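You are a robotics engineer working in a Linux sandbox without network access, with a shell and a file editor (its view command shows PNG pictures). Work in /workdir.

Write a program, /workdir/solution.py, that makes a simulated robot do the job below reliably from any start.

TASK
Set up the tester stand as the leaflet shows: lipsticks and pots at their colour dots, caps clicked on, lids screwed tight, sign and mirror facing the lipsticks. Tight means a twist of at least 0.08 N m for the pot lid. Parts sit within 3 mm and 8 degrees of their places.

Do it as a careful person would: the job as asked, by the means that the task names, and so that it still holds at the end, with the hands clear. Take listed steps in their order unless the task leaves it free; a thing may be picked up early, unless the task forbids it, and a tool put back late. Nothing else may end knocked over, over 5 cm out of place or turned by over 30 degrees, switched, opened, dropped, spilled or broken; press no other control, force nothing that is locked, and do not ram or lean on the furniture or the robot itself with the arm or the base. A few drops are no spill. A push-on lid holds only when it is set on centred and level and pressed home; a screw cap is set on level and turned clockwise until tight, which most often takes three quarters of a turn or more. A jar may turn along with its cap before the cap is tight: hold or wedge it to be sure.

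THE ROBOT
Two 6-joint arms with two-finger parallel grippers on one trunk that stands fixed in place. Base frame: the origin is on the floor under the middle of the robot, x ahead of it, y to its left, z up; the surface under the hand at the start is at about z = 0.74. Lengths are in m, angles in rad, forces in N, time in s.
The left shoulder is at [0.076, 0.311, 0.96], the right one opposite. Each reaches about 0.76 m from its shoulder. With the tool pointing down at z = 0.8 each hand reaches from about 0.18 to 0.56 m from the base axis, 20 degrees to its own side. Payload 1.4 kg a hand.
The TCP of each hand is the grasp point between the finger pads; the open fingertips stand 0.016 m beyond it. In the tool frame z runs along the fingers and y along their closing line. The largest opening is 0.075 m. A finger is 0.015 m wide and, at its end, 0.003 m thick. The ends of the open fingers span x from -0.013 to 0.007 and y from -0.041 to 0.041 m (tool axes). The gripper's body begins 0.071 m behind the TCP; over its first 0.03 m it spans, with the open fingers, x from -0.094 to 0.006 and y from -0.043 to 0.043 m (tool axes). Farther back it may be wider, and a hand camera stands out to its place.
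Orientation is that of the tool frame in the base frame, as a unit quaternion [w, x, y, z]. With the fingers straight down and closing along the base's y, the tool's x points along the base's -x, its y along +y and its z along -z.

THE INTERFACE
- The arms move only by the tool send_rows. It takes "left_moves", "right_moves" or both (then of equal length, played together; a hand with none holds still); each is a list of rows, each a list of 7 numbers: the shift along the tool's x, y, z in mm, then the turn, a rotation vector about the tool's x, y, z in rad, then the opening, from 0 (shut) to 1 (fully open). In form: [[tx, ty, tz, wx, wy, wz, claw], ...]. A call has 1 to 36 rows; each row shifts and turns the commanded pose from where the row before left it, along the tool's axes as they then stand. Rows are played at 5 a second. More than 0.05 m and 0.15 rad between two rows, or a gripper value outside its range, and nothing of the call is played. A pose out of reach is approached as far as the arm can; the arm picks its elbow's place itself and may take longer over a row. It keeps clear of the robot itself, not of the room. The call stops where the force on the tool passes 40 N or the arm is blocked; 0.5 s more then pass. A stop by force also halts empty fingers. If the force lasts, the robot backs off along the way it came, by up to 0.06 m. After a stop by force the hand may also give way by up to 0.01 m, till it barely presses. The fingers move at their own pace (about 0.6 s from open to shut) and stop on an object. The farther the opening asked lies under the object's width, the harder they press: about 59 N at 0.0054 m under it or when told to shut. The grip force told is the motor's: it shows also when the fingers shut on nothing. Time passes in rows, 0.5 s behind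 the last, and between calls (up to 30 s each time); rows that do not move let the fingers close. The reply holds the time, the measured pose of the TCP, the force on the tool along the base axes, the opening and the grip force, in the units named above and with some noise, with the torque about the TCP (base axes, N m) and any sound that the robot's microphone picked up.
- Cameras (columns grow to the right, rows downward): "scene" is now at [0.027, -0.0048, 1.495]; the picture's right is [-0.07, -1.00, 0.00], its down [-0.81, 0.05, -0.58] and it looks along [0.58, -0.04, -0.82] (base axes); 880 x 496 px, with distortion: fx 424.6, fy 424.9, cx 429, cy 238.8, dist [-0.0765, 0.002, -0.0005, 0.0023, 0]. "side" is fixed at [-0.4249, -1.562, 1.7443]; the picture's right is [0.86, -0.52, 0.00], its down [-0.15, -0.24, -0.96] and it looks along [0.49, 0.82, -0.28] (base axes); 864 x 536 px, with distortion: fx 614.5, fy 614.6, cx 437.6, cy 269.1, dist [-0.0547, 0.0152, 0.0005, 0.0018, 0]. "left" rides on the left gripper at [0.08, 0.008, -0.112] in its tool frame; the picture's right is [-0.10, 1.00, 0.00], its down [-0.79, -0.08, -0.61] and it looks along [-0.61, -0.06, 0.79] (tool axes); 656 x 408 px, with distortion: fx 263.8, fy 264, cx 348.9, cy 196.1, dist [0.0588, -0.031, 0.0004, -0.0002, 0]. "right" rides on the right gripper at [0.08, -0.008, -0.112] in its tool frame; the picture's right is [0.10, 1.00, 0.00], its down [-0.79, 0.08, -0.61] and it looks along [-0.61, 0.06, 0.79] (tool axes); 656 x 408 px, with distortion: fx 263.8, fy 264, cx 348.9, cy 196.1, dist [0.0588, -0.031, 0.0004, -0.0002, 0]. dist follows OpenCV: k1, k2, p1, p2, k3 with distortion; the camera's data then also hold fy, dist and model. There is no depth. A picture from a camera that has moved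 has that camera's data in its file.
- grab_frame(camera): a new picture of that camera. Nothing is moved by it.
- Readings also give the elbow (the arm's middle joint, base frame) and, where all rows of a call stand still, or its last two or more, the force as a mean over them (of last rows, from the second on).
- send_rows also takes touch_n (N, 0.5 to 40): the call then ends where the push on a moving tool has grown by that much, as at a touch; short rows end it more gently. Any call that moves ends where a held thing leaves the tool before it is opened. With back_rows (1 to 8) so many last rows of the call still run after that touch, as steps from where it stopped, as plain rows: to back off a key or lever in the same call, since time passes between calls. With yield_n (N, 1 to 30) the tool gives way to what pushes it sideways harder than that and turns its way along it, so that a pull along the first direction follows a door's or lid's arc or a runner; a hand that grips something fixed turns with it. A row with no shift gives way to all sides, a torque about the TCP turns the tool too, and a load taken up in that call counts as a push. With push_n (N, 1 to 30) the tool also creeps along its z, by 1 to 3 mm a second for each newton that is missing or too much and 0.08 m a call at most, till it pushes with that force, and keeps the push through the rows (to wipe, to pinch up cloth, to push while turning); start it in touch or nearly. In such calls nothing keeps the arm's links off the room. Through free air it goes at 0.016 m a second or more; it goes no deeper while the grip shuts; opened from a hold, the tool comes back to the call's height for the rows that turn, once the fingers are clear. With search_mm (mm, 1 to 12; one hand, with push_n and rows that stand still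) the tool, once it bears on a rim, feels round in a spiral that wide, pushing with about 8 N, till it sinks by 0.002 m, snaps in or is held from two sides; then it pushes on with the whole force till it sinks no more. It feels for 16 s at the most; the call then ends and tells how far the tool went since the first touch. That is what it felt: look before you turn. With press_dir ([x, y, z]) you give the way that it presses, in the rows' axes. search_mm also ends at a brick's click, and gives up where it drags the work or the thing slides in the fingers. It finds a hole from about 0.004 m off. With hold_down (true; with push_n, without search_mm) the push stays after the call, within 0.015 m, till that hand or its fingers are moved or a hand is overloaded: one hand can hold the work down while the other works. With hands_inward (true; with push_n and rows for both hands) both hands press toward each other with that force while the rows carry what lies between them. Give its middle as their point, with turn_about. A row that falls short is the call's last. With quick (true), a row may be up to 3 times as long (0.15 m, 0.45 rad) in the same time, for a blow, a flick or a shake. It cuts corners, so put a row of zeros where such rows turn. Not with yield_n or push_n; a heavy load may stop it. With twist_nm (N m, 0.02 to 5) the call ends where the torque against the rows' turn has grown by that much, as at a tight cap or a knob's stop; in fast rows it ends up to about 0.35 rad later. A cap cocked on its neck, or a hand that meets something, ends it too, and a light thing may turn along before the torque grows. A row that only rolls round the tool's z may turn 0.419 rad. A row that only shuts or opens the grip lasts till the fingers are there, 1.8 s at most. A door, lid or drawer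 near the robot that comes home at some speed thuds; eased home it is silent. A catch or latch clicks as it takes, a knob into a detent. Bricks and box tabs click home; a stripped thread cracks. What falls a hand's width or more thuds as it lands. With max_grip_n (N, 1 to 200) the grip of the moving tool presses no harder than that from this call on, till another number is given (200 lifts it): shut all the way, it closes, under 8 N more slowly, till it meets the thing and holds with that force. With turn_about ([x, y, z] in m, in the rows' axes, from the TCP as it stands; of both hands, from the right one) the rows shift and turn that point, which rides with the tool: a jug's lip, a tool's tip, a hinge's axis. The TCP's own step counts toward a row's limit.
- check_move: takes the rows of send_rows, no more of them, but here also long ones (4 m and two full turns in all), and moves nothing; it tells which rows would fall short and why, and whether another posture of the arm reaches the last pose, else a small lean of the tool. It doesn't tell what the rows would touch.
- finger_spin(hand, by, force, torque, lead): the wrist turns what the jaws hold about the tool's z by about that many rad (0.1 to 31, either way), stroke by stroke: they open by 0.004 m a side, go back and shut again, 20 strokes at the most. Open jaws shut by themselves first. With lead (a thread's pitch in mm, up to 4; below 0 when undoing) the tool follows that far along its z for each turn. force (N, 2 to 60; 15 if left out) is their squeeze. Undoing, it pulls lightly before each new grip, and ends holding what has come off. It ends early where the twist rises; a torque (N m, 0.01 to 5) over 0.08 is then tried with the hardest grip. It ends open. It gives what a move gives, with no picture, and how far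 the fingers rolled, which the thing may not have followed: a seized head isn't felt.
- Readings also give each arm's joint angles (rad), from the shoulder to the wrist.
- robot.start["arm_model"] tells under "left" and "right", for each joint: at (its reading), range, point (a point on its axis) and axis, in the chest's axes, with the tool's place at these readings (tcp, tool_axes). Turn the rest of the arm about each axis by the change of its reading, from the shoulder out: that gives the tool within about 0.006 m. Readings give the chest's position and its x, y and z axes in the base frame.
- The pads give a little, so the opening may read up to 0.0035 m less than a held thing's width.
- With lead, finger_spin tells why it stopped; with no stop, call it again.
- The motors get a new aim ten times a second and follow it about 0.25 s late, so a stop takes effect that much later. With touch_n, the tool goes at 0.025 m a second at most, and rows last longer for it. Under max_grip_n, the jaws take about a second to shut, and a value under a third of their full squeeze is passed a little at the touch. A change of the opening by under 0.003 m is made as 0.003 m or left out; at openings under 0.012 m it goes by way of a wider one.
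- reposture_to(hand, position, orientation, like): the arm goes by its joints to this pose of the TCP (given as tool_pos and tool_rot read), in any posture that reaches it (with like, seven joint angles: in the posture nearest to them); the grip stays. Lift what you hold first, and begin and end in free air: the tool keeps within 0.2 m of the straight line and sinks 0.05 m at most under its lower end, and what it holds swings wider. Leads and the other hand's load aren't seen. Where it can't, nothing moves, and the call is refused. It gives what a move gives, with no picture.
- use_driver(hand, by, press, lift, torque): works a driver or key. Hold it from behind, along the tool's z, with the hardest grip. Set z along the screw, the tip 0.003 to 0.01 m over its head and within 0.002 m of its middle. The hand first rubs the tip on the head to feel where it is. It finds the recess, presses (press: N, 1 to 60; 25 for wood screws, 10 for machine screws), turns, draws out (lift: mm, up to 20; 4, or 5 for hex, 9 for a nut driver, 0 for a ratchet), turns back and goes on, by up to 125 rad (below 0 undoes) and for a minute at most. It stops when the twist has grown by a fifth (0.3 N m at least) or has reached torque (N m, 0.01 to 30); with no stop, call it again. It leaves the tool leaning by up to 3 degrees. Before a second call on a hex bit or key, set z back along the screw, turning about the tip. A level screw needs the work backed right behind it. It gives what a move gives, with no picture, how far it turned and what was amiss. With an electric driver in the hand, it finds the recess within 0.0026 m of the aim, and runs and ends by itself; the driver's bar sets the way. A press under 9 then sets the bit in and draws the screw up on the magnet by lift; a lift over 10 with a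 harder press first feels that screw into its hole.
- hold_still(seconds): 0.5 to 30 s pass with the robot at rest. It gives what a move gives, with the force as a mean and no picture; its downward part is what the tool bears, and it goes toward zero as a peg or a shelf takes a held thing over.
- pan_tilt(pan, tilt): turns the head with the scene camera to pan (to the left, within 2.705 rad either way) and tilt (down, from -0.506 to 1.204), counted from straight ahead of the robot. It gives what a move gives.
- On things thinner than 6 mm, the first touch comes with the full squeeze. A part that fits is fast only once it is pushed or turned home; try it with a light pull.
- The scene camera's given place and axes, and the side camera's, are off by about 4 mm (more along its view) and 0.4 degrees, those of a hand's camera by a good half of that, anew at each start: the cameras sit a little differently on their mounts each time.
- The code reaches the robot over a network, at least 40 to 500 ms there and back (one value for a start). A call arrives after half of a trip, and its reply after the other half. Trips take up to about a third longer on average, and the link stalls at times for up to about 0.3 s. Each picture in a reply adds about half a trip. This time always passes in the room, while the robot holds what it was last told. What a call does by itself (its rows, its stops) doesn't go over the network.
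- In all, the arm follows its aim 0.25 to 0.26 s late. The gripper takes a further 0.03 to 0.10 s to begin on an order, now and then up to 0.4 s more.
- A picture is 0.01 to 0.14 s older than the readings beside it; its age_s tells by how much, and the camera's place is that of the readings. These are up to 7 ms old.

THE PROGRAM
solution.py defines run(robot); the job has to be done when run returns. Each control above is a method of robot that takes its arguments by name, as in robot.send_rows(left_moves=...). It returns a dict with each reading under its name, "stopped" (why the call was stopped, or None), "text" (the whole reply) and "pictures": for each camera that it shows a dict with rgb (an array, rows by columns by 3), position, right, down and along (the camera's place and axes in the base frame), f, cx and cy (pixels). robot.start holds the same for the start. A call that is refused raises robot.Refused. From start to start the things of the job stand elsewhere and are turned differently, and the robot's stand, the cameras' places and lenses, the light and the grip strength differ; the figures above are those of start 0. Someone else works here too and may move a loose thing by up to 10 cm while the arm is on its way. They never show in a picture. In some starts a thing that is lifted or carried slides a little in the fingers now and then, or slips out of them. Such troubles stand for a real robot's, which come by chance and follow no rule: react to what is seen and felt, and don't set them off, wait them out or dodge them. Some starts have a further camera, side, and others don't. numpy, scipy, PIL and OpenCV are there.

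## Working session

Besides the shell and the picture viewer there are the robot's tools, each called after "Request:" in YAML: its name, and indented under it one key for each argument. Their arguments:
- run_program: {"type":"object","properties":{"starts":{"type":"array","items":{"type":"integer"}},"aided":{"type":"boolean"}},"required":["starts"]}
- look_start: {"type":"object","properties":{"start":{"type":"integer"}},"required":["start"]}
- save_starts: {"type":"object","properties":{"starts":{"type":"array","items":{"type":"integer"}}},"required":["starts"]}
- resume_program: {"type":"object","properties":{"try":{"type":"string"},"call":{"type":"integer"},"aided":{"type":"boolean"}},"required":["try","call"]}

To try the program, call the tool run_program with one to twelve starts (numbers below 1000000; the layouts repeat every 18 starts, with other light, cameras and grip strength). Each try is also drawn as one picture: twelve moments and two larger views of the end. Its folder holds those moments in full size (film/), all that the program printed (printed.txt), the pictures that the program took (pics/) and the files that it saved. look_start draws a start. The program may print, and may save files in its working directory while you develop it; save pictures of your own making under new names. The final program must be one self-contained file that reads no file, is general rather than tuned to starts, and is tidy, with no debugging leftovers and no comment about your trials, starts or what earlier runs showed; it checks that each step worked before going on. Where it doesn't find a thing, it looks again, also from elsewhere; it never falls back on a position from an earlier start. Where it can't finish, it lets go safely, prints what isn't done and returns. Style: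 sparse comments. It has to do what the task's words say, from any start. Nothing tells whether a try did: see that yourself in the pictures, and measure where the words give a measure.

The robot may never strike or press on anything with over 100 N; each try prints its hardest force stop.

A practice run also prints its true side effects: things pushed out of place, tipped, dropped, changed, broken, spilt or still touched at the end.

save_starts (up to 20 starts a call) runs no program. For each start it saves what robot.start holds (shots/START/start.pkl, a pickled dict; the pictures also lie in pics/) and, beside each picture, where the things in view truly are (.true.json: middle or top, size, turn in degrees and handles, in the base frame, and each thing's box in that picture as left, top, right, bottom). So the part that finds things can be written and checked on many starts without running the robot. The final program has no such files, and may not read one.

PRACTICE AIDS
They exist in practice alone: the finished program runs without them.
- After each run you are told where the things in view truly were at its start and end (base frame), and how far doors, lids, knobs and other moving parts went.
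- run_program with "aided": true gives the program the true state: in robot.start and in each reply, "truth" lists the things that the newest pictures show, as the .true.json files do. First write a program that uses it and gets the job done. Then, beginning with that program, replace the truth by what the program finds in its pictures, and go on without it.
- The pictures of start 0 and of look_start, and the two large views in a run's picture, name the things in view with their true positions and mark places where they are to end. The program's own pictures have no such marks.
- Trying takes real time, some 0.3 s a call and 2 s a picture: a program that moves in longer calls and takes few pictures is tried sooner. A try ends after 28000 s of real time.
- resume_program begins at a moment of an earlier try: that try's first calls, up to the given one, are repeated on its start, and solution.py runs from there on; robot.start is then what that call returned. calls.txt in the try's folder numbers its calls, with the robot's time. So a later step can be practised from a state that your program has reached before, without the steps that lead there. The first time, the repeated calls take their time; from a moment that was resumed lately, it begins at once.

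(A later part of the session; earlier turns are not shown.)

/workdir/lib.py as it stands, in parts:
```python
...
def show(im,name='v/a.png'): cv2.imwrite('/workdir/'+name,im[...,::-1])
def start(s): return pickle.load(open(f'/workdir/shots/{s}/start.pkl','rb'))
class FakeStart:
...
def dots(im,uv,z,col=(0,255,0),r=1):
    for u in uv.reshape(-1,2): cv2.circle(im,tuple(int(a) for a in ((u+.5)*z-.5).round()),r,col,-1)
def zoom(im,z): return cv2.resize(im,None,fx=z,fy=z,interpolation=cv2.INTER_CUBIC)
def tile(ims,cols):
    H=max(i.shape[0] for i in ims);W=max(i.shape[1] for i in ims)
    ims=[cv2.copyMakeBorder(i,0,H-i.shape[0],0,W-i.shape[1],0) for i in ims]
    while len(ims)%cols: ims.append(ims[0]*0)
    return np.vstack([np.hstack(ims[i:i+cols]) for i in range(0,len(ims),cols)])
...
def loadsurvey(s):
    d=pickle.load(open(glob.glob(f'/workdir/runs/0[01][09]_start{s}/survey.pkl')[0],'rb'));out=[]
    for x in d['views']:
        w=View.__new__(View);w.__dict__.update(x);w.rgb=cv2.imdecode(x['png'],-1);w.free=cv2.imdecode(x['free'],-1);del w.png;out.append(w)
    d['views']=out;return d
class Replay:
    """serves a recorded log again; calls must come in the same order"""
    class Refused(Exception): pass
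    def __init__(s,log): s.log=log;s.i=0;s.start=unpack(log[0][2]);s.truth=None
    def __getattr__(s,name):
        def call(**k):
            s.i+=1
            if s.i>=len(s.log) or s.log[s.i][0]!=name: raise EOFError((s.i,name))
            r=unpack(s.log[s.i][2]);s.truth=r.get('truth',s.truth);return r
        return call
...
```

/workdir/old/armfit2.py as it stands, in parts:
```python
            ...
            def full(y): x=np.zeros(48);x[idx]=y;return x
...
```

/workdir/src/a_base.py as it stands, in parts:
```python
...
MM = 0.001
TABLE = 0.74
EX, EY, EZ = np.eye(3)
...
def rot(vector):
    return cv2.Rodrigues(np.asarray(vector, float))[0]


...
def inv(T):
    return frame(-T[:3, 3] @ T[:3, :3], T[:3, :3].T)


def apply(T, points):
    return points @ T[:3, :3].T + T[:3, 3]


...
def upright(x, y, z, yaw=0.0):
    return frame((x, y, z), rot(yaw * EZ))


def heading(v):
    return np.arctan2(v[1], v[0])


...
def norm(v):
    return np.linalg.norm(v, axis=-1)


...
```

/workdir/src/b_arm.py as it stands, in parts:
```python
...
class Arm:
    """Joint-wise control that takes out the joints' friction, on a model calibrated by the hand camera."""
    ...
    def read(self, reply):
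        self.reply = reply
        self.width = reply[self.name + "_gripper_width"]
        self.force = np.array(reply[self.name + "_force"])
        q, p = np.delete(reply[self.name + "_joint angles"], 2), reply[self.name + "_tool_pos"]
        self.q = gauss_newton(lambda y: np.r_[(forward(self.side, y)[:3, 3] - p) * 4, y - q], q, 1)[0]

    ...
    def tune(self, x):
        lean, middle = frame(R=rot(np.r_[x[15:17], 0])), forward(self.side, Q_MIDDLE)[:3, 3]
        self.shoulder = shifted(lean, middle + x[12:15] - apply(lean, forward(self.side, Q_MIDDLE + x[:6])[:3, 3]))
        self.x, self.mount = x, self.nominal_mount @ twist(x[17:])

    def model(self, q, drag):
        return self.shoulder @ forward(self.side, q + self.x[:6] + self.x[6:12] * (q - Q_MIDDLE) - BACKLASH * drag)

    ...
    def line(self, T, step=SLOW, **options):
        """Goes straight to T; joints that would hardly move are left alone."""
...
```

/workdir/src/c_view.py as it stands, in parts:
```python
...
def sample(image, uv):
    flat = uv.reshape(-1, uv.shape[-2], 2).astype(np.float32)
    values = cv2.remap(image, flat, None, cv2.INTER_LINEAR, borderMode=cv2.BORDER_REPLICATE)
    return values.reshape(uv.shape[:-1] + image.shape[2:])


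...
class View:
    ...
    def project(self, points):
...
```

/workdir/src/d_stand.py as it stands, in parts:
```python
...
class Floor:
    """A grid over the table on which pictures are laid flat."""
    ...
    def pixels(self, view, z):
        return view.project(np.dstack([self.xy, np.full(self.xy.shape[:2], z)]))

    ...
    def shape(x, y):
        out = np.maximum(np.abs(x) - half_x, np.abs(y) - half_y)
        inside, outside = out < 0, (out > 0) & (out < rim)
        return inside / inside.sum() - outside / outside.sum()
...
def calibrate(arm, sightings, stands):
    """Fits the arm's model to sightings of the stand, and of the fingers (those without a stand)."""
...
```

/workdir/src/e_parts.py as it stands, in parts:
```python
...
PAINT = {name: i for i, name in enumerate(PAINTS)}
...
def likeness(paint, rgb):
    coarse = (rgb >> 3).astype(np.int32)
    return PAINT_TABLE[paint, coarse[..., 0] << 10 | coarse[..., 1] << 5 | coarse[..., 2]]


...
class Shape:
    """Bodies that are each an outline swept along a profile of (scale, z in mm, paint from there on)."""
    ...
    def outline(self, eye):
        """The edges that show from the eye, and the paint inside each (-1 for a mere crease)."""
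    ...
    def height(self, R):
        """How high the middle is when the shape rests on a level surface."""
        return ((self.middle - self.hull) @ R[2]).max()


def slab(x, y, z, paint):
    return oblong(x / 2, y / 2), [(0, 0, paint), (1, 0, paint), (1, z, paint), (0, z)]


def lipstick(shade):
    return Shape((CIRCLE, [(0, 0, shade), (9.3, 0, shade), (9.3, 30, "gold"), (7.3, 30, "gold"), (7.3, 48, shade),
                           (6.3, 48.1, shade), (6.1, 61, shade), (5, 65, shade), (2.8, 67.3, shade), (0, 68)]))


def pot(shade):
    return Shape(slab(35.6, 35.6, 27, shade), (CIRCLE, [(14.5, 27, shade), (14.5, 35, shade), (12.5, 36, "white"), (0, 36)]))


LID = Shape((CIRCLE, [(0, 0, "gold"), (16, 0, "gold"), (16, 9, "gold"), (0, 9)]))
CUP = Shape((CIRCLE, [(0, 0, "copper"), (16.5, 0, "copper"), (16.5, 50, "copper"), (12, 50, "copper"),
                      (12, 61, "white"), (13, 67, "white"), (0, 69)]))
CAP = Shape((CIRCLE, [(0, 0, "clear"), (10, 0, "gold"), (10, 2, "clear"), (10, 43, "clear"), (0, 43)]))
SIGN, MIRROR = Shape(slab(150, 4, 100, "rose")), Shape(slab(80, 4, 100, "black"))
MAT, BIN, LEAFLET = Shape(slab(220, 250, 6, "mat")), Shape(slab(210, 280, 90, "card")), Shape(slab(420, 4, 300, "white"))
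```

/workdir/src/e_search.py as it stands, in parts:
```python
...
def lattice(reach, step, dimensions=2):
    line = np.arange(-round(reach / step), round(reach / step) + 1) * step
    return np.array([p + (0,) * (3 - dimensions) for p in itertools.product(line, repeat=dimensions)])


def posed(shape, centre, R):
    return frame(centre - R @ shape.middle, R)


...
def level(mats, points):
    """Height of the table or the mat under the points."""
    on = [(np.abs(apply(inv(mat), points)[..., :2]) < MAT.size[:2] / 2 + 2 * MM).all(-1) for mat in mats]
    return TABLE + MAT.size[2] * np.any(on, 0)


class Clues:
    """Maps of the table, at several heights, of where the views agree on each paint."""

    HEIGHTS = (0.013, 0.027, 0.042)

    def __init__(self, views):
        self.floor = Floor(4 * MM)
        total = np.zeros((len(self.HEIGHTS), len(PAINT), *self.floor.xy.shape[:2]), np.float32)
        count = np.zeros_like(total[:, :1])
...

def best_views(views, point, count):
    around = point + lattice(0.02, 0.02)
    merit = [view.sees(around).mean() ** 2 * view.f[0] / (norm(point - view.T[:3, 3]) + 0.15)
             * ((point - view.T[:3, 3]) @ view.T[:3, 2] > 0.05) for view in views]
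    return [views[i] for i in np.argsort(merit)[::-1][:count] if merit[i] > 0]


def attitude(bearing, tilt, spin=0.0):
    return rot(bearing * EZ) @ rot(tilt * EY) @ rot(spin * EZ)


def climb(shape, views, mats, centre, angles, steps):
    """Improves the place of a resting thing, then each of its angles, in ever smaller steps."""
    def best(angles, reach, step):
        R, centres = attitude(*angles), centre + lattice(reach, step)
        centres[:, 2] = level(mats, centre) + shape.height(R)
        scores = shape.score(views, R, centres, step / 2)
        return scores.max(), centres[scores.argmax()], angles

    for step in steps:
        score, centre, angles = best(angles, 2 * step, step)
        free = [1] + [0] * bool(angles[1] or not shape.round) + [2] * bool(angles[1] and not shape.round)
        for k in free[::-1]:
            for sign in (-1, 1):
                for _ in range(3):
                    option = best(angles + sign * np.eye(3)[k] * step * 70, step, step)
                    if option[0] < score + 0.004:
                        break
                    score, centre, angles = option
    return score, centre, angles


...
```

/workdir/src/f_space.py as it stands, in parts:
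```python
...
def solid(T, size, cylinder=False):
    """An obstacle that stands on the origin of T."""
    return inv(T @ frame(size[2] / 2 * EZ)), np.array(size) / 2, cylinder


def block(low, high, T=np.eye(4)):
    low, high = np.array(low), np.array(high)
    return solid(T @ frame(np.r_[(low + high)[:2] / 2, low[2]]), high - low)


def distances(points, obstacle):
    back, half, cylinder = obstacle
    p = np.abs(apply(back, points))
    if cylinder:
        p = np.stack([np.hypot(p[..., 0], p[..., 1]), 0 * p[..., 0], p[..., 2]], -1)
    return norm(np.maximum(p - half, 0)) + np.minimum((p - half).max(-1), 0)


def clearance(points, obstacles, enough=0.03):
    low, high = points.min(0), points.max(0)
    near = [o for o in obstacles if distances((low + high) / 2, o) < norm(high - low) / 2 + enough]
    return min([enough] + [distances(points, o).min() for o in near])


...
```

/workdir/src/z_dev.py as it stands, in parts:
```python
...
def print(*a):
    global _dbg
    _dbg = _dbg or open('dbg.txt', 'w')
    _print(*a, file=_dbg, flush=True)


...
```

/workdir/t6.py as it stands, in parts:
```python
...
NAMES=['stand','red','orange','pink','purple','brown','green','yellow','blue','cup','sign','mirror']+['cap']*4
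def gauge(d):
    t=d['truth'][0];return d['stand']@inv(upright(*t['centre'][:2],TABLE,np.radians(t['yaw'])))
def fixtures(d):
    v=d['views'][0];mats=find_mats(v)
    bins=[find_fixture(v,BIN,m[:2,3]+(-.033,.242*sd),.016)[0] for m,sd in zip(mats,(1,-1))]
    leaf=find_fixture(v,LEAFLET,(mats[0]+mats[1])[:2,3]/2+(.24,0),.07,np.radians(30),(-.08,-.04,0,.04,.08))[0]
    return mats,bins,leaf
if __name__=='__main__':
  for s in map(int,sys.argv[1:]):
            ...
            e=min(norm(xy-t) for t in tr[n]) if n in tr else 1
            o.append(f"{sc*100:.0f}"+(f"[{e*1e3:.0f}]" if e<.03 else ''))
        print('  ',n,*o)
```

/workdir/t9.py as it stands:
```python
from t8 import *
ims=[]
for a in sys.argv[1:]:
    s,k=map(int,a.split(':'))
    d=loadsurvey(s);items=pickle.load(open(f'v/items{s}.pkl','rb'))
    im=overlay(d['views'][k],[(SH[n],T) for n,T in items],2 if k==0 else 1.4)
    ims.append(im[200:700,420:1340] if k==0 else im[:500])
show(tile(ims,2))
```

View /workdir/v/a.png

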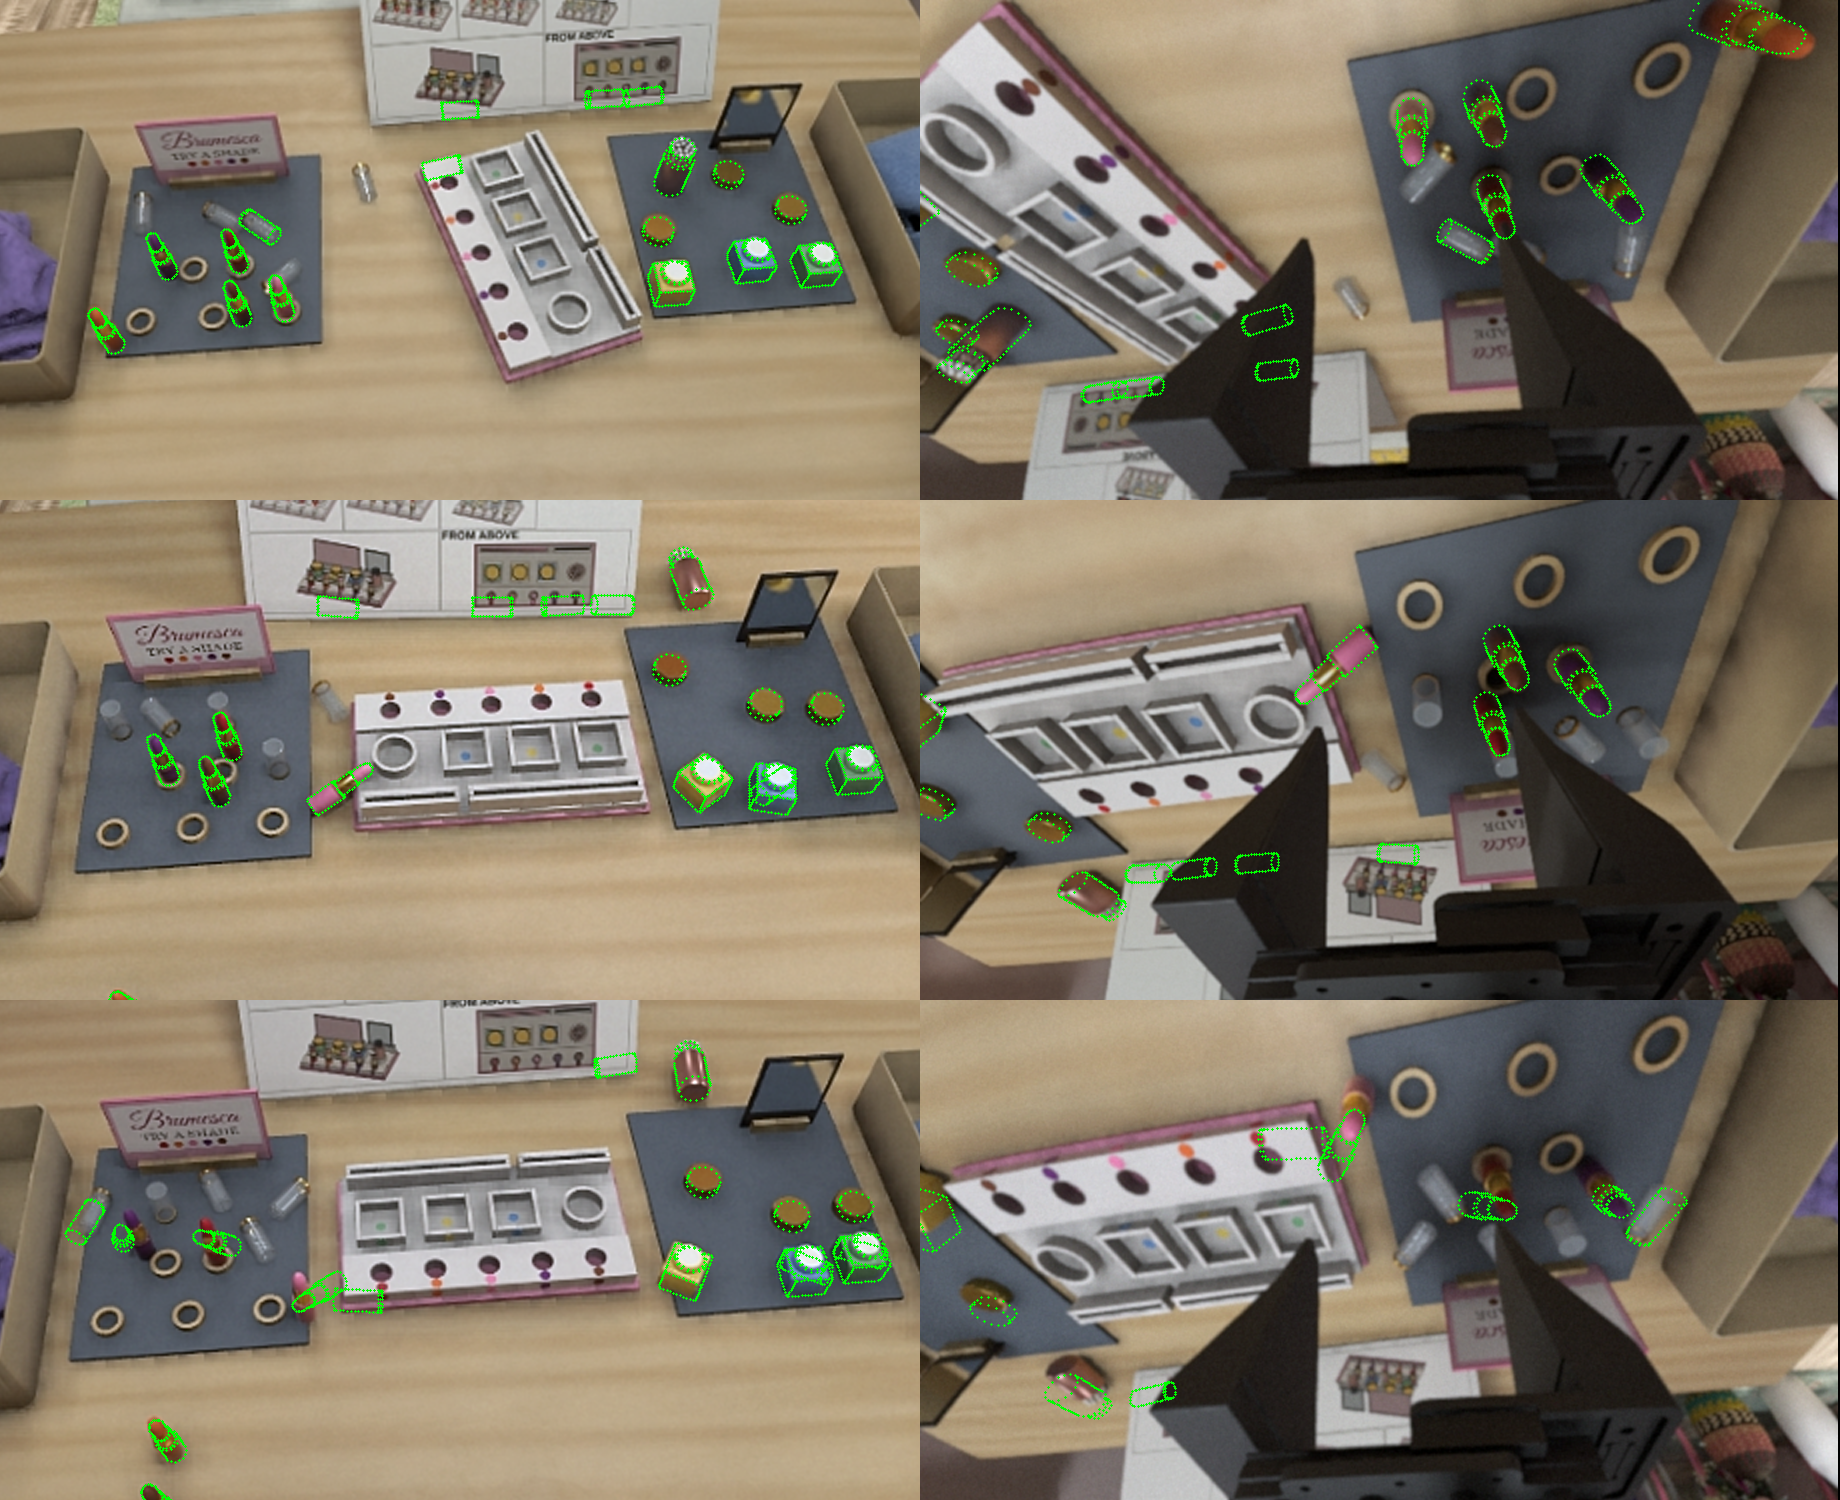

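```bash
cd /workdir; python - <<'E'
p='src/e_search.py';s=open(p).read()
a=s.index('class Clues');b=s.index('def best_views')
s=s[:a]+'''def clue_map(views, floor, paint, height):
    """Where, at this height over the table, the views agree on the paint."""
    total, count = 0.3 * np.log(0.08), 0.3
    for view in views:
        uv = floor.pixels(view, TABLE + height)
        rgb, free = sample(view.rgb, uv), np.float32(sample(view.free, uv))
        image = likeness(PAINT[paint], rgb)
        if paint == "clear":
            logs = np.log(rgb + np.float32(10)) * free[..., None]
            rise = logs - cv2.GaussianBlur(logs, (0, 0), 4) / (cv2.GaussianBlur(free, (0, 0), 4) + 0.001)[..., None]
            image = np.clip(np.minimum(rise[..., 2], 4 * rise[..., 2] - 3 * rise[..., 0]) / 0.15, 0, 1)
        weight = cv2.GaussianBlur(free, (0, 0), 1.3) / (1 + (norm(floor.xy - view.T[:2, 3]) / (view.T[2, 3] - TABLE)) ** 4)
        total, count = total + weight * np.log(cv2.GaussianBlur(image * free, (0, 0), 1.3) + 0.08), count + weight
    return np.exp(total / count) - 0.08


def likely_spots(views, clue, obstacles, count):
    """The likeliest places of a thing of one paint, at one of some heights, with a second paint close by."""
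    (paint, heights, partner), floor = clue, Floor(4 * MM, x=(0.2, 0.8))
    score = np.max([clue_map(views, floor, paint, height) for height in heights], 0)
    if partner:
        score *= cv2.dilate(clue_map(views, floor, partner, 0.02), np.ones((11, 11))) + 0.02
    points = np.dstack([floor.xy, np.full(score.shape, TABLE + 0.008)])
    for obstacle in obstacles:
        score *= distances(points, obstacle) > 0.003
    for _ in range(count):
        xy = floor.xy[np.unravel_index(score.argmax(), score.shape)]
        yield xy
        score[norm(floor.xy - xy) < 0.022] = 0


'''+s[b:]
a=s.index('def climb')
s=s[:a]+'''def climb(shape, views, mats, centre, angles, step, leaning):
    """Improves the place of a resting thing and each of its angles."""
    def best(angles, reach):
        R, centres = attitude(*angles), centre + lattice(reach, step)
        centres[:, 2] = level(mats, centre) + shape.height(R)
        scores = shape.score(views, R, centres, step / 2)
        return scores.max(), centres[scores.argmax()], angles

    score, centre, angles = best(angles, 2 * step)
    for k in [0] * bool(not shape.round or abs(np.sin(angles[1])) > 0.01) + [1] * leaning:
        for sign in (-1, 1):
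            for _ in range(4):
                option = best(angles + sign * np.eye(2)[k] * step * 50, step)
                if option[0] < score + 0.002:
                    break
                score, centre, angles = option
    return score - 0.04 * leaning, centre, angles, leaning


def search(shape, views, mats, xy, tilts, reach=0.012):
    """The score and the pose of the shape, resting in its best way near xy."""
    centre = np.r_[xy, TABLE + 0.02]
    views, options = best_views(views, centre, 5), []
    if not views:
        return 0.0, None
    for tilt in tilts:
        bearings = np.arange(0, 360, 30) if tilt % 180 else [0] if shape.round else np.arange(0, 90, 15)
        for bearing in bearings:
            R = attitude(*np.radians((bearing, tilt)))
            centres = lattice(reach + 0.2 * shape.size[2] * bool(tilt % 180), 0.004) + centre
            centres[:, 2] = level(mats, centres) + shape.height(R)
            scores = shape.score(views[:3], R, centres, 0.002)
            options.append((scores.max(), centres[scores.argmax()], np.radians((bearing, tilt)), tilt % 90 > 0))
    options.sort(key=lambda option: -option[0])
    options = [climb(shape, views, mats, centre, angles, 0.002, leaning)
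               for score, centre, angles, leaning in options[:4] if score > options[0][0] - 0.1]
    _, centre, angles, leaning = max(options, key=lambda option: option[0])
    score, centre, angles, _ = climb(shape, views, mats, centre, angles, 0.001, leaning)
    return score, posed(shape, centre, attitude(*angles))


def find_plate(shape, views, mat):
    centre, yaw = apply(mat, np.array([0, 0.08, 0.056])), heading(mat[:3, 0])
    views, reach = best_views(views, centre, 4), 0.1
    for step, turn in ((0.004, 0.12), (0.002, 0.05), (0.001, 0.02)):
        centres = centre + lattice(reach, step)
        scores = np.array([shape.score(views, rot((yaw + k * turn) * EZ), centres, step / 3) for k in (-1, 0, 1)])
        k, i = np.unravel_index(scores.argmax(), scores.shape)
        centre, yaw, reach = centres[i], yaw + (k - 1) * turn, 2 * step
    return scores.max(), posed(shape, centre, rot(yaw * EZ))
'''
s=s.replace('''def attitude(bearing, tilt, spin=0.0):
    return rot(bearing * EZ) @ rot(tilt * EY) @ rot(spin * EZ)''','''def attitude(bearing, tilt):
    return rot(bearing * EZ) @ rot(tilt * EY)''')
open(p,'w').write(s)
p='lib.py';s=open(p).read()
s=s.replace("""    d['views']=out;return d
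""","""    d['views']=out
    try: X=pickle.load(open('/workdir/recal.pkl','rb'))
    except OSError: return d
    for h,vs in (('left',out[1:7]),('right',out[7:])):
        a=Arm(FakeStart(_st0()),h);a.tune(X[s,h])
        for v in vs: v.tool=a.model(v.q,v.drag);v.T=v.tool@a.mount
    return d
@functools.cache
def _st0(): return {k:v for k,v in start(0).items() if k!='pictures'}
""")
open(p,'w').write(s)
E
python - <<'E'
from lib import *
out=pickle.load(open('sightings.pkl','rb'));st=FakeStart(start(0));X={}
for (s,h),(S,sg) in out.items():
    a=Arm(st,h)
    for _ in range(2): m=calibrate(a,sg,[S])
    X[s,h]=a.x
pickle.dump(X,open('recal.pkl','wb'))
E
cat > t8.py <<'E'
from t6 import *
SH={**{n:lipstick(n) for n in NAMES[1:6]},**{n:pot(n) for n in NAMES[6:9]},'cup':CUP,'cap':CAP,'lid':LID,'sign':SIGN,'mirror':MIRROR}
KINDS=[(x,('white',[.042],x),2,(0,),1) for x in NAMES[6:9]]+[('cup',('copper',[.027],None),4,(0,50,90),1),('lid',('gold',[.013],None),6,(0,),3)]+[(x,('gold',[.013,.042],x),3,(0,30,60,90),1) for x in ('red','pink','purple','orange','brown')]+[('cap',('clear',[.017],None),12,(0,90,180),5)]
def overlay(v,items,z=2):
    im=zoom(v.rgb,z)
    for sh,T in items:
        e,_=sh.outline(apply(inv(T),v.T[:3,3]));dots(im,v.project(apply(T,e[:,:3])),z,(0,255,0),1)
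    return im
STANDBOX=Shape(slab(280,150,36,'white'))
if __name__=='__main__':
  for s in map(int,sys.argv[1:]):
    d=loadsurvey(s);G=gauge(d);t0=time.time();views=d['views']
    mats,bins,leaf=fixtures(d)
    obs=[solid(d['stand'],(.28,.15,.04))]+[solid(b,BIN.size) for b in bins]+[block((-.21,-.005,0),(.21,.2,.1),upright(*leaf[:3,3],heading(leaf[:3,0])))]
    tr={}
    for n,t in zip(NAMES,d['truth']): tr.setdefault(n,[]).append(apply(G,np.array(t['centre'])))
    items=[];line=[]
    def rep(n,sc,T):
        e=min(norm(apply(T,SH[n].middle)-t) for t in tr[n]) if n in tr else 1
        return f"{sc*100:.0f}"+(f"[{e*1e3:.0f}]" if e<.03 else '')+(f"t{np.degrees(np.arccos(T[2,2])):.0f}" if T[2,2]<.999 else '')
    def hide(sh,T):
        for v in views: v.hide(apply(T,sh.hull),1)
    for n,m in zip(('sign','mirror'),mats):
        sc,T=find_plate(SH[n],views,m);items.append((n,T));line.append(n+' '+rep(n,sc,T));obs.append(solid(T,SH[n].size+(0,.02,0)))
    hide(MIRROR,T)
    for n,clue,c,tilts,want in KINDS:
        if n=='cap':
            hide(STANDBOX,d['stand']);hide(LEAFLET,leaf);hide(SIGN,items[0][1])
        sh=SH[n];F=[search(sh,views,mats,xy,tilts) for xy in likely_spots(views,clue,obs,c)]
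        F=sorted([f for f in F if f[1] is not None],key=lambda f:-f[0]);K=[]
        for sc,T in F:
            m=apply(T,sh.middle)
            if all(norm(m-apply(U,sh.middle))>.018 for _,U in K) and clearance(m[None],obs)>.003: K.append((sc,T))
        for sc,T in K[:want]:
            items.append((n,T));obs.append(solid(T,sh.size,sh.round));hide(sh,T)
        line.append(n+' '+' '.join(rep(n,*k) for k in K[:want+1]))
    print(s,round(time.time()-t0),'|'.join(line),flush=True)
    pickle.dump(items,open(f'v/items{s}.pkl','wb'))
E
cat > all8.sh <<'E'
(python t8.py 0 2 4 6 8 10 12 14 16 > o1.txt &  python t8.py 1 3 5 7 9 11 13 15 17 > o2.txt; wait); cat o1.txt o2.txt | sort -n
E
bash all8.sh | sed 's/|green.*|cup/|cup/'
```

```text
0 11 sign 43[2]|mirror 26[4]|cup 41t90 39[1]|lid 59 55 54 27|red 56[3] 22|pink 52[3] 24|purple 58[5]|orange 63[5]|brown 55[4] 34t30|cap 56[5]t90 55[6]t90 44[4]t90 44[5]t90 37t90 36t90
1 12 sign 44[2]|mirror 23[4]|cup 35[4] 23t90|lid 64 55 52 21|red 52[2] 21|pink 47[2] 25|purple 57[1] 23|orange 54[2] 30|brown 54[2] 31t30|cap 58[1]t90 54[3]t90 46t90 45[1]t90 44t90 36t90
2 11 sign 42[4]|mirror 26[3]|cup 40[6] 29t90|lid 55 53 52 29|red 51[2] 21|pink 46[4] 22|purple 55[3]|orange 63[2] 33|brown 53[2] 30t30|cap 59[4]t90 45[5]t90 43t90 38t90 37t90 36[7]t90
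3 12 sign 53[1]|mirror 29[1]|cup 49[2]t90 33[23]t64|lid 61 54 51 22|red 51[1] 22|pink 48[2] 22|purple 55[1] 21|orange 58[0] 34|brown 55[6] 28t36|cap 65[2]t90 61[4]t90 56[2] 52t90 50[3]t90 33t90
4 11 sign 48[4]|mirror 23[6]|cup 39[2] 32[27]t90|lid 62 59 55 29|red 56[2] 22|pink 50[3] 24|purple 58[3] 20t90|orange 63[3] 38|brown 53[2] 22t60|cap 65[2]t90 61[2]t90 60[12]t90 57[3]t90 44t90 41t90
5 11 sign 49[2]|mirror 23[22]|cup 48[5]t90 25t76|lid 61 52 52 27|red 54[2] 23|pink 51[1]|purple 56[3]|orange 63[2] 35|brown 52[2] 33t30|cap 60[2]t90 56[3]t90 50t90 42[1]t90 38t90 34t90
6 11 sign 47[5]|mirror 32[7]|cup 44[3] 18t90|lid 60 56 49|red 58[2] 24|pink 52[2] 27|purple 62[4]|orange 63[3] 32|brown 58[2] 34t30|cap 70[4]t90 69[4]t90 49[1]t90 49[4]t90 39t90 36t90
7 12 sign 43[2]|mirror 28[1]|cup 41[4] 23t90|lid 57 56 53 30|red 57[2] 22|pink 53[2] 23|purple 57[2] 12t90|orange 61[2] 38|brown 54[1] 31t30|cap 62[3]t90 47[4]t90 40t90 39[12]t90 36t90 35t90
8 11 sign 44[2]|mirror 24[21]|cup 45[2]t90|lid 61 61 56 28|red 59[0]|pink 49[2]t66 24|purple 57[1] 24|orange 64[2] 32|brown 55[0] 30t30|cap 53[2]t90 50[4] 38[8]t90 37t90 34t90 32t90
9 11 sign 46[3]|mirror 24[3]|cup 19t90 18t90|lid 58 57 53 26|red 56[3] 22|pink 49[3] 24|purple 51[3]|orange 62[3] 36|brown 55[2] 30t30|cap 67[5]t90 46t90 38t90 36t90 33t90 33t90
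10 11 sign 45[2]|mirror 23[25]|cup 44[4] 38t90|lid 64 55 47 30|red 58[2] 25|pink 56[2] 25|purple 59[3] 17t90|orange 60[2] 31|brown 56[2] 34t30|cap 53[1]t90 53[5]t90 46t90 37t90 36[16]t90 33t90
11 10 sign 47[3]|mirror 30[0]|cup 41[3]t90 19t90|lid 64 51 50 23|red 57[3] 24|pink 55[3] 28|purple 56[3] 23|orange 65[3]t90 41|brown 53[2] 32t41|cap 61[4] 59[3] 56t90 56[4] 55[5]t90 32t90
12 11 sign 46[3]|mirror 26[5]|cup 46[3] 39[27]t90|lid 63 61 57 25|red 54[2] 24|pink 51[2] 24|purple 55[1] 23|orange 62[2] 34|brown 57[2] 31t36|cap 51[0]t90 39t90 38t90 35t90 35[11]t90 32t90
13 11 sign 45[2]|mirror 25[0]|cup 46[3] 41[28]t90|lid 59 58 50 29|red 57[2] 29t90|pink 52[2] 23|purple 58[1]|orange 61[1]t90 38t90|brown 62[2]t90|cap 67[1]t90 59[1]t90 49[1]t90 38t90 36t90 35t90
14 10 sign 47[4]|mirror 22[23]|cup 54[4]t90 18t90|lid 61 60 55 27|red 59[1]|pink 46[1] 24|purple 56[3] 21|orange 53[5]t21 29|brown 57[2] 33t33|cap 54[3]t90 52[4]t90 46[17]t90 37t90 37t90 34t90
15 11 sign 47[6]|mirror 31[2]|cup 39[4] 37t90|lid 60 55 53 27|red 56[3] 31[22]t46|pink 51[4] 26|purple 57[5]|orange 61[4] 39|brown 60[3] 31t36|cap 66[5]t90 65[4]t90 57[7]t90 53t90 32t90 32t90
16 8 sign 45[1]|mirror 20[7]|cup 33[4]t50 21t90|lid 61 58 55 26|red 53[3] 25|pink 52[3] 22|purple 60[2] 20|orange 62[4] 30|brown 55[3] 32t30|cap 46[2]t90 45[3]t90 40t90 37t90 36[19]t90 33t90
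17 9 sign 43[5]|mirror 23[12]|cup 39[18]t90 33[19]t56|lid 62 55 47 21|red 41[1] 21|pink 47[1] 24|purple 54[1] 17t90|orange 57[1]t90 36|brown 55[6] 31t30|cap 50[3]t90 40[2]t90 36t90 35t90 33t90 33t90
```

```bash
cd /workdir; python t9.py 9:0 9:4 12:0 12:5 17:0 0:0
```

```text
(no output)
```

View /workdir/v/a.png

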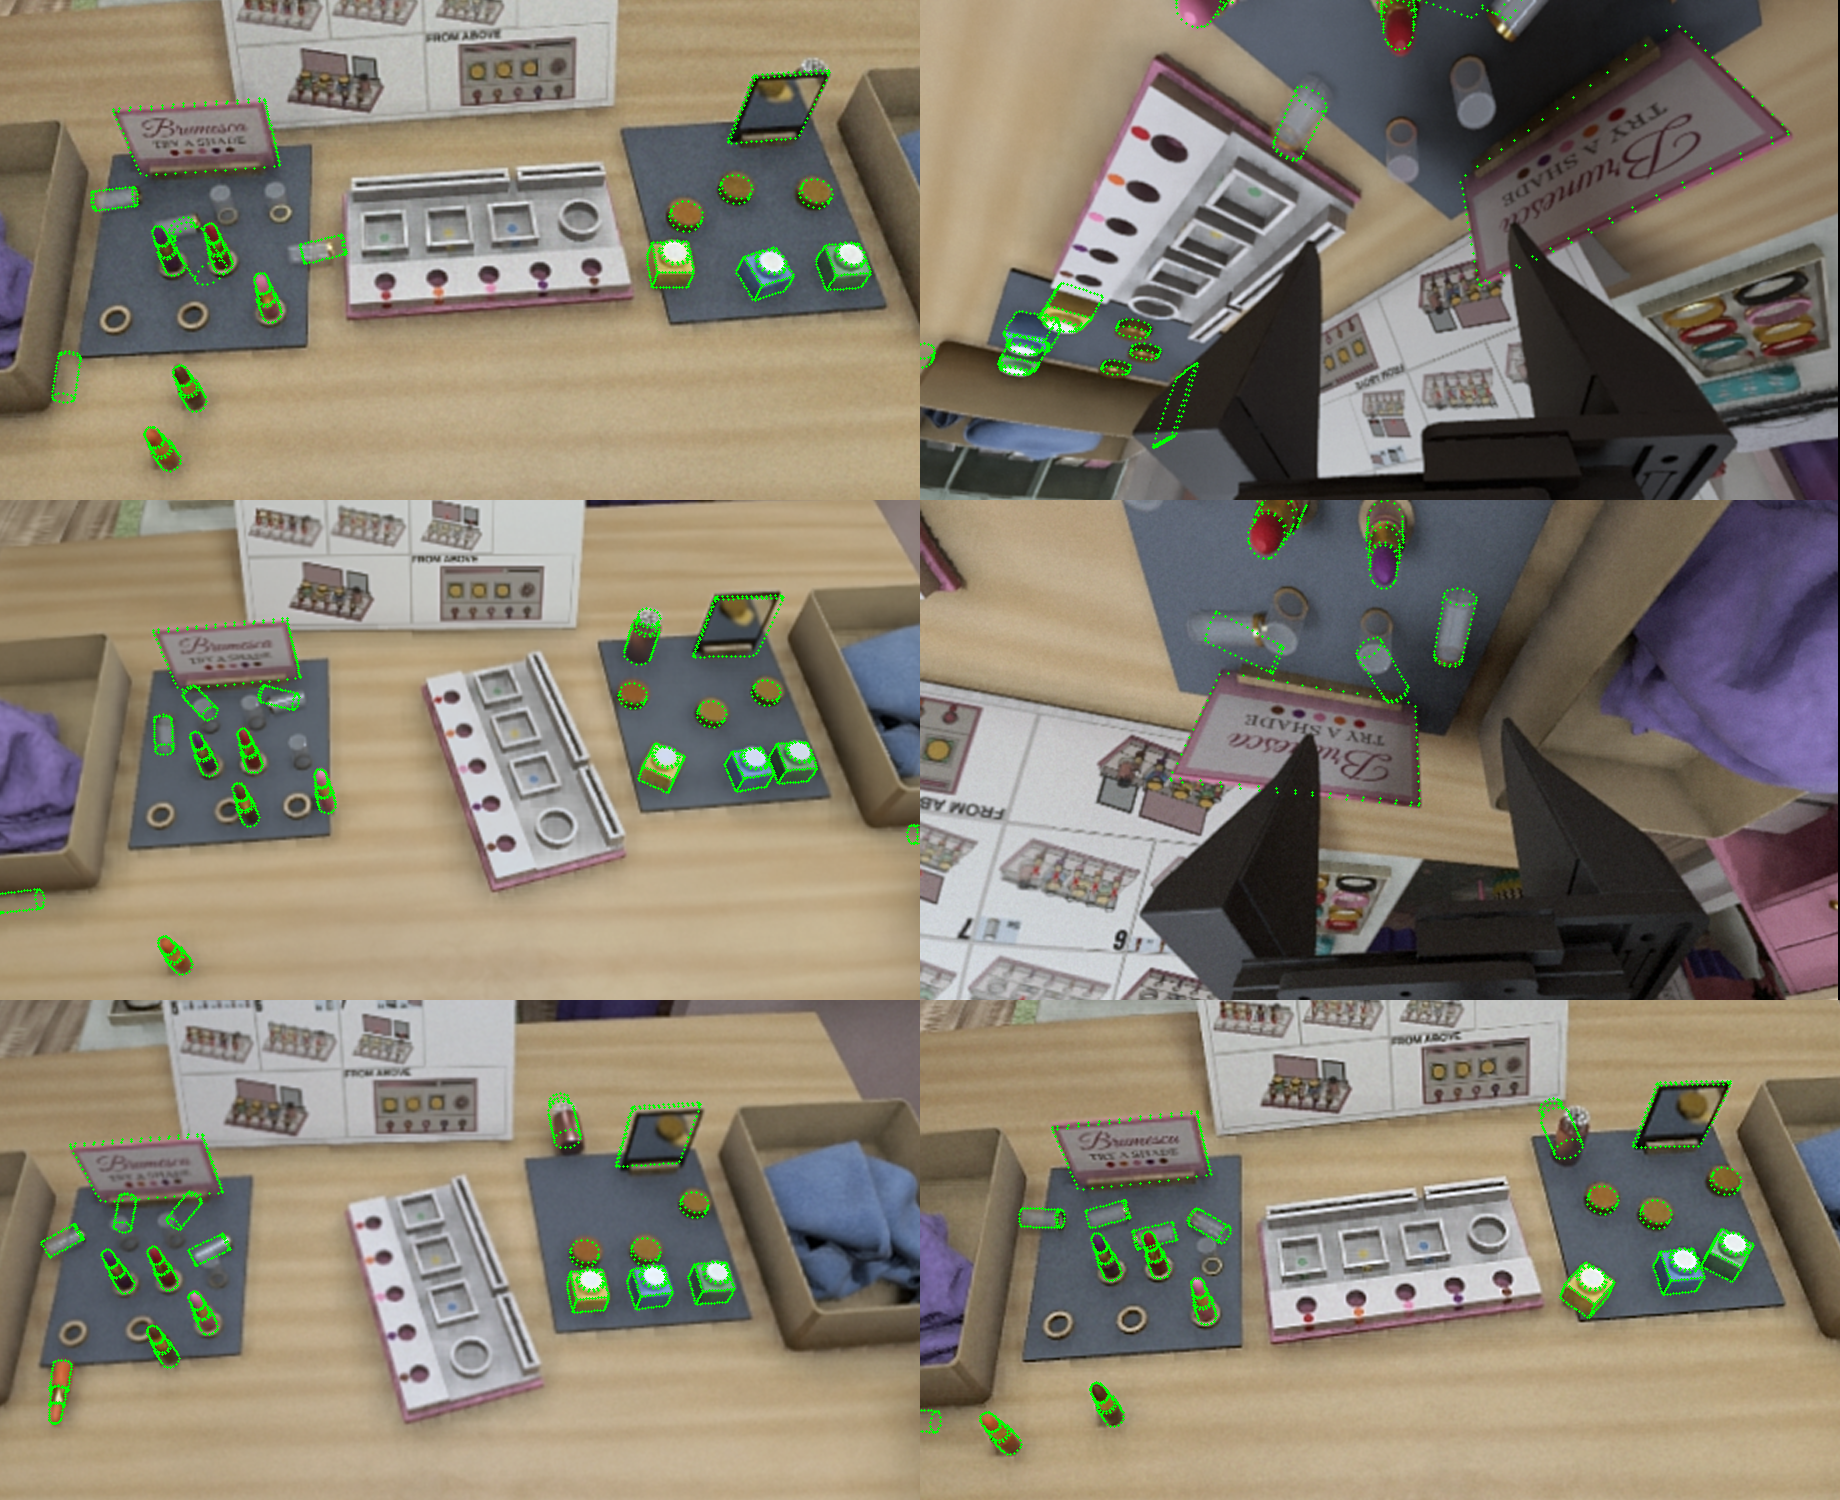

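```bash
cd /workdir; cat > t10.py <<'E'
from t8 import *
def cropat(v,p,half=.036,n=130):
    uv=v.project(p);r=half*v.f[0]/((p-v.T[:3,3])@v.T[:3,2])
    M=np.array([[n/2/r,0,n/2-uv[0]*n/2/r],[0,n/2/r,n/2-uv[1]*n/2/r]]);return cv2.warpAffine(v.rgb,M,(n,n),flags=cv2.INTER_CUBIC)
if __name__=='__main__':
  ims=[]
  for s in map(int,sys.argv[2:]):
    d=loadsurvey(s);G=gauge(d)
    for n,t in zip(NAMES,d['truth']):
        if n==sys.argv[1]:
            p=apply(G,np.array(t['centre']))
            ims+=[cropat(v,p,.036 if n=='cap' else .05) for v in best_views(d['views'],p,3)]
  show(np.uint8(np.clip(tile(ims,12)*1.25,0,255)))
E
python t10.py cap 1 8 9 10 12 14 16 17
```

```text
(no output)
```

View /workdir/v/a.png

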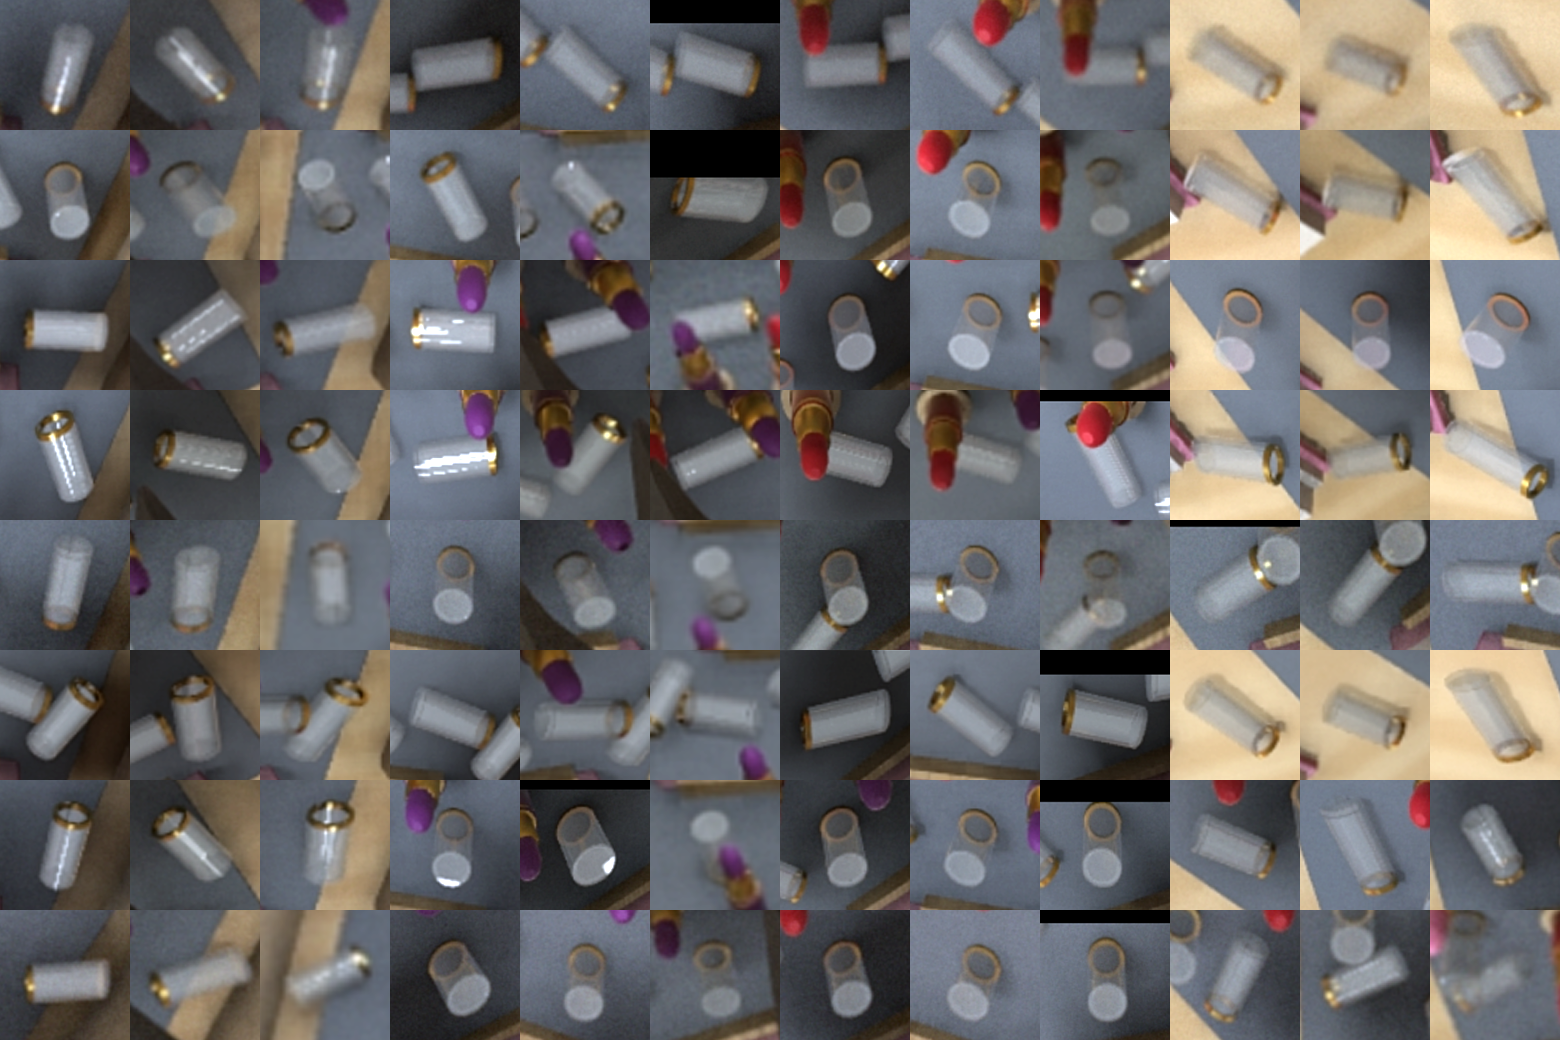

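```bash
cd /workdir; python t10.py cup 0 1 2 3 4 5 6 7 8 9 10 11 12 13 14 15 16 17; python -c "
import cv2;im=cv2.imread('v/a.png');cv2.imwrite('v/a.png',im)"
```

```text
(no output)
```

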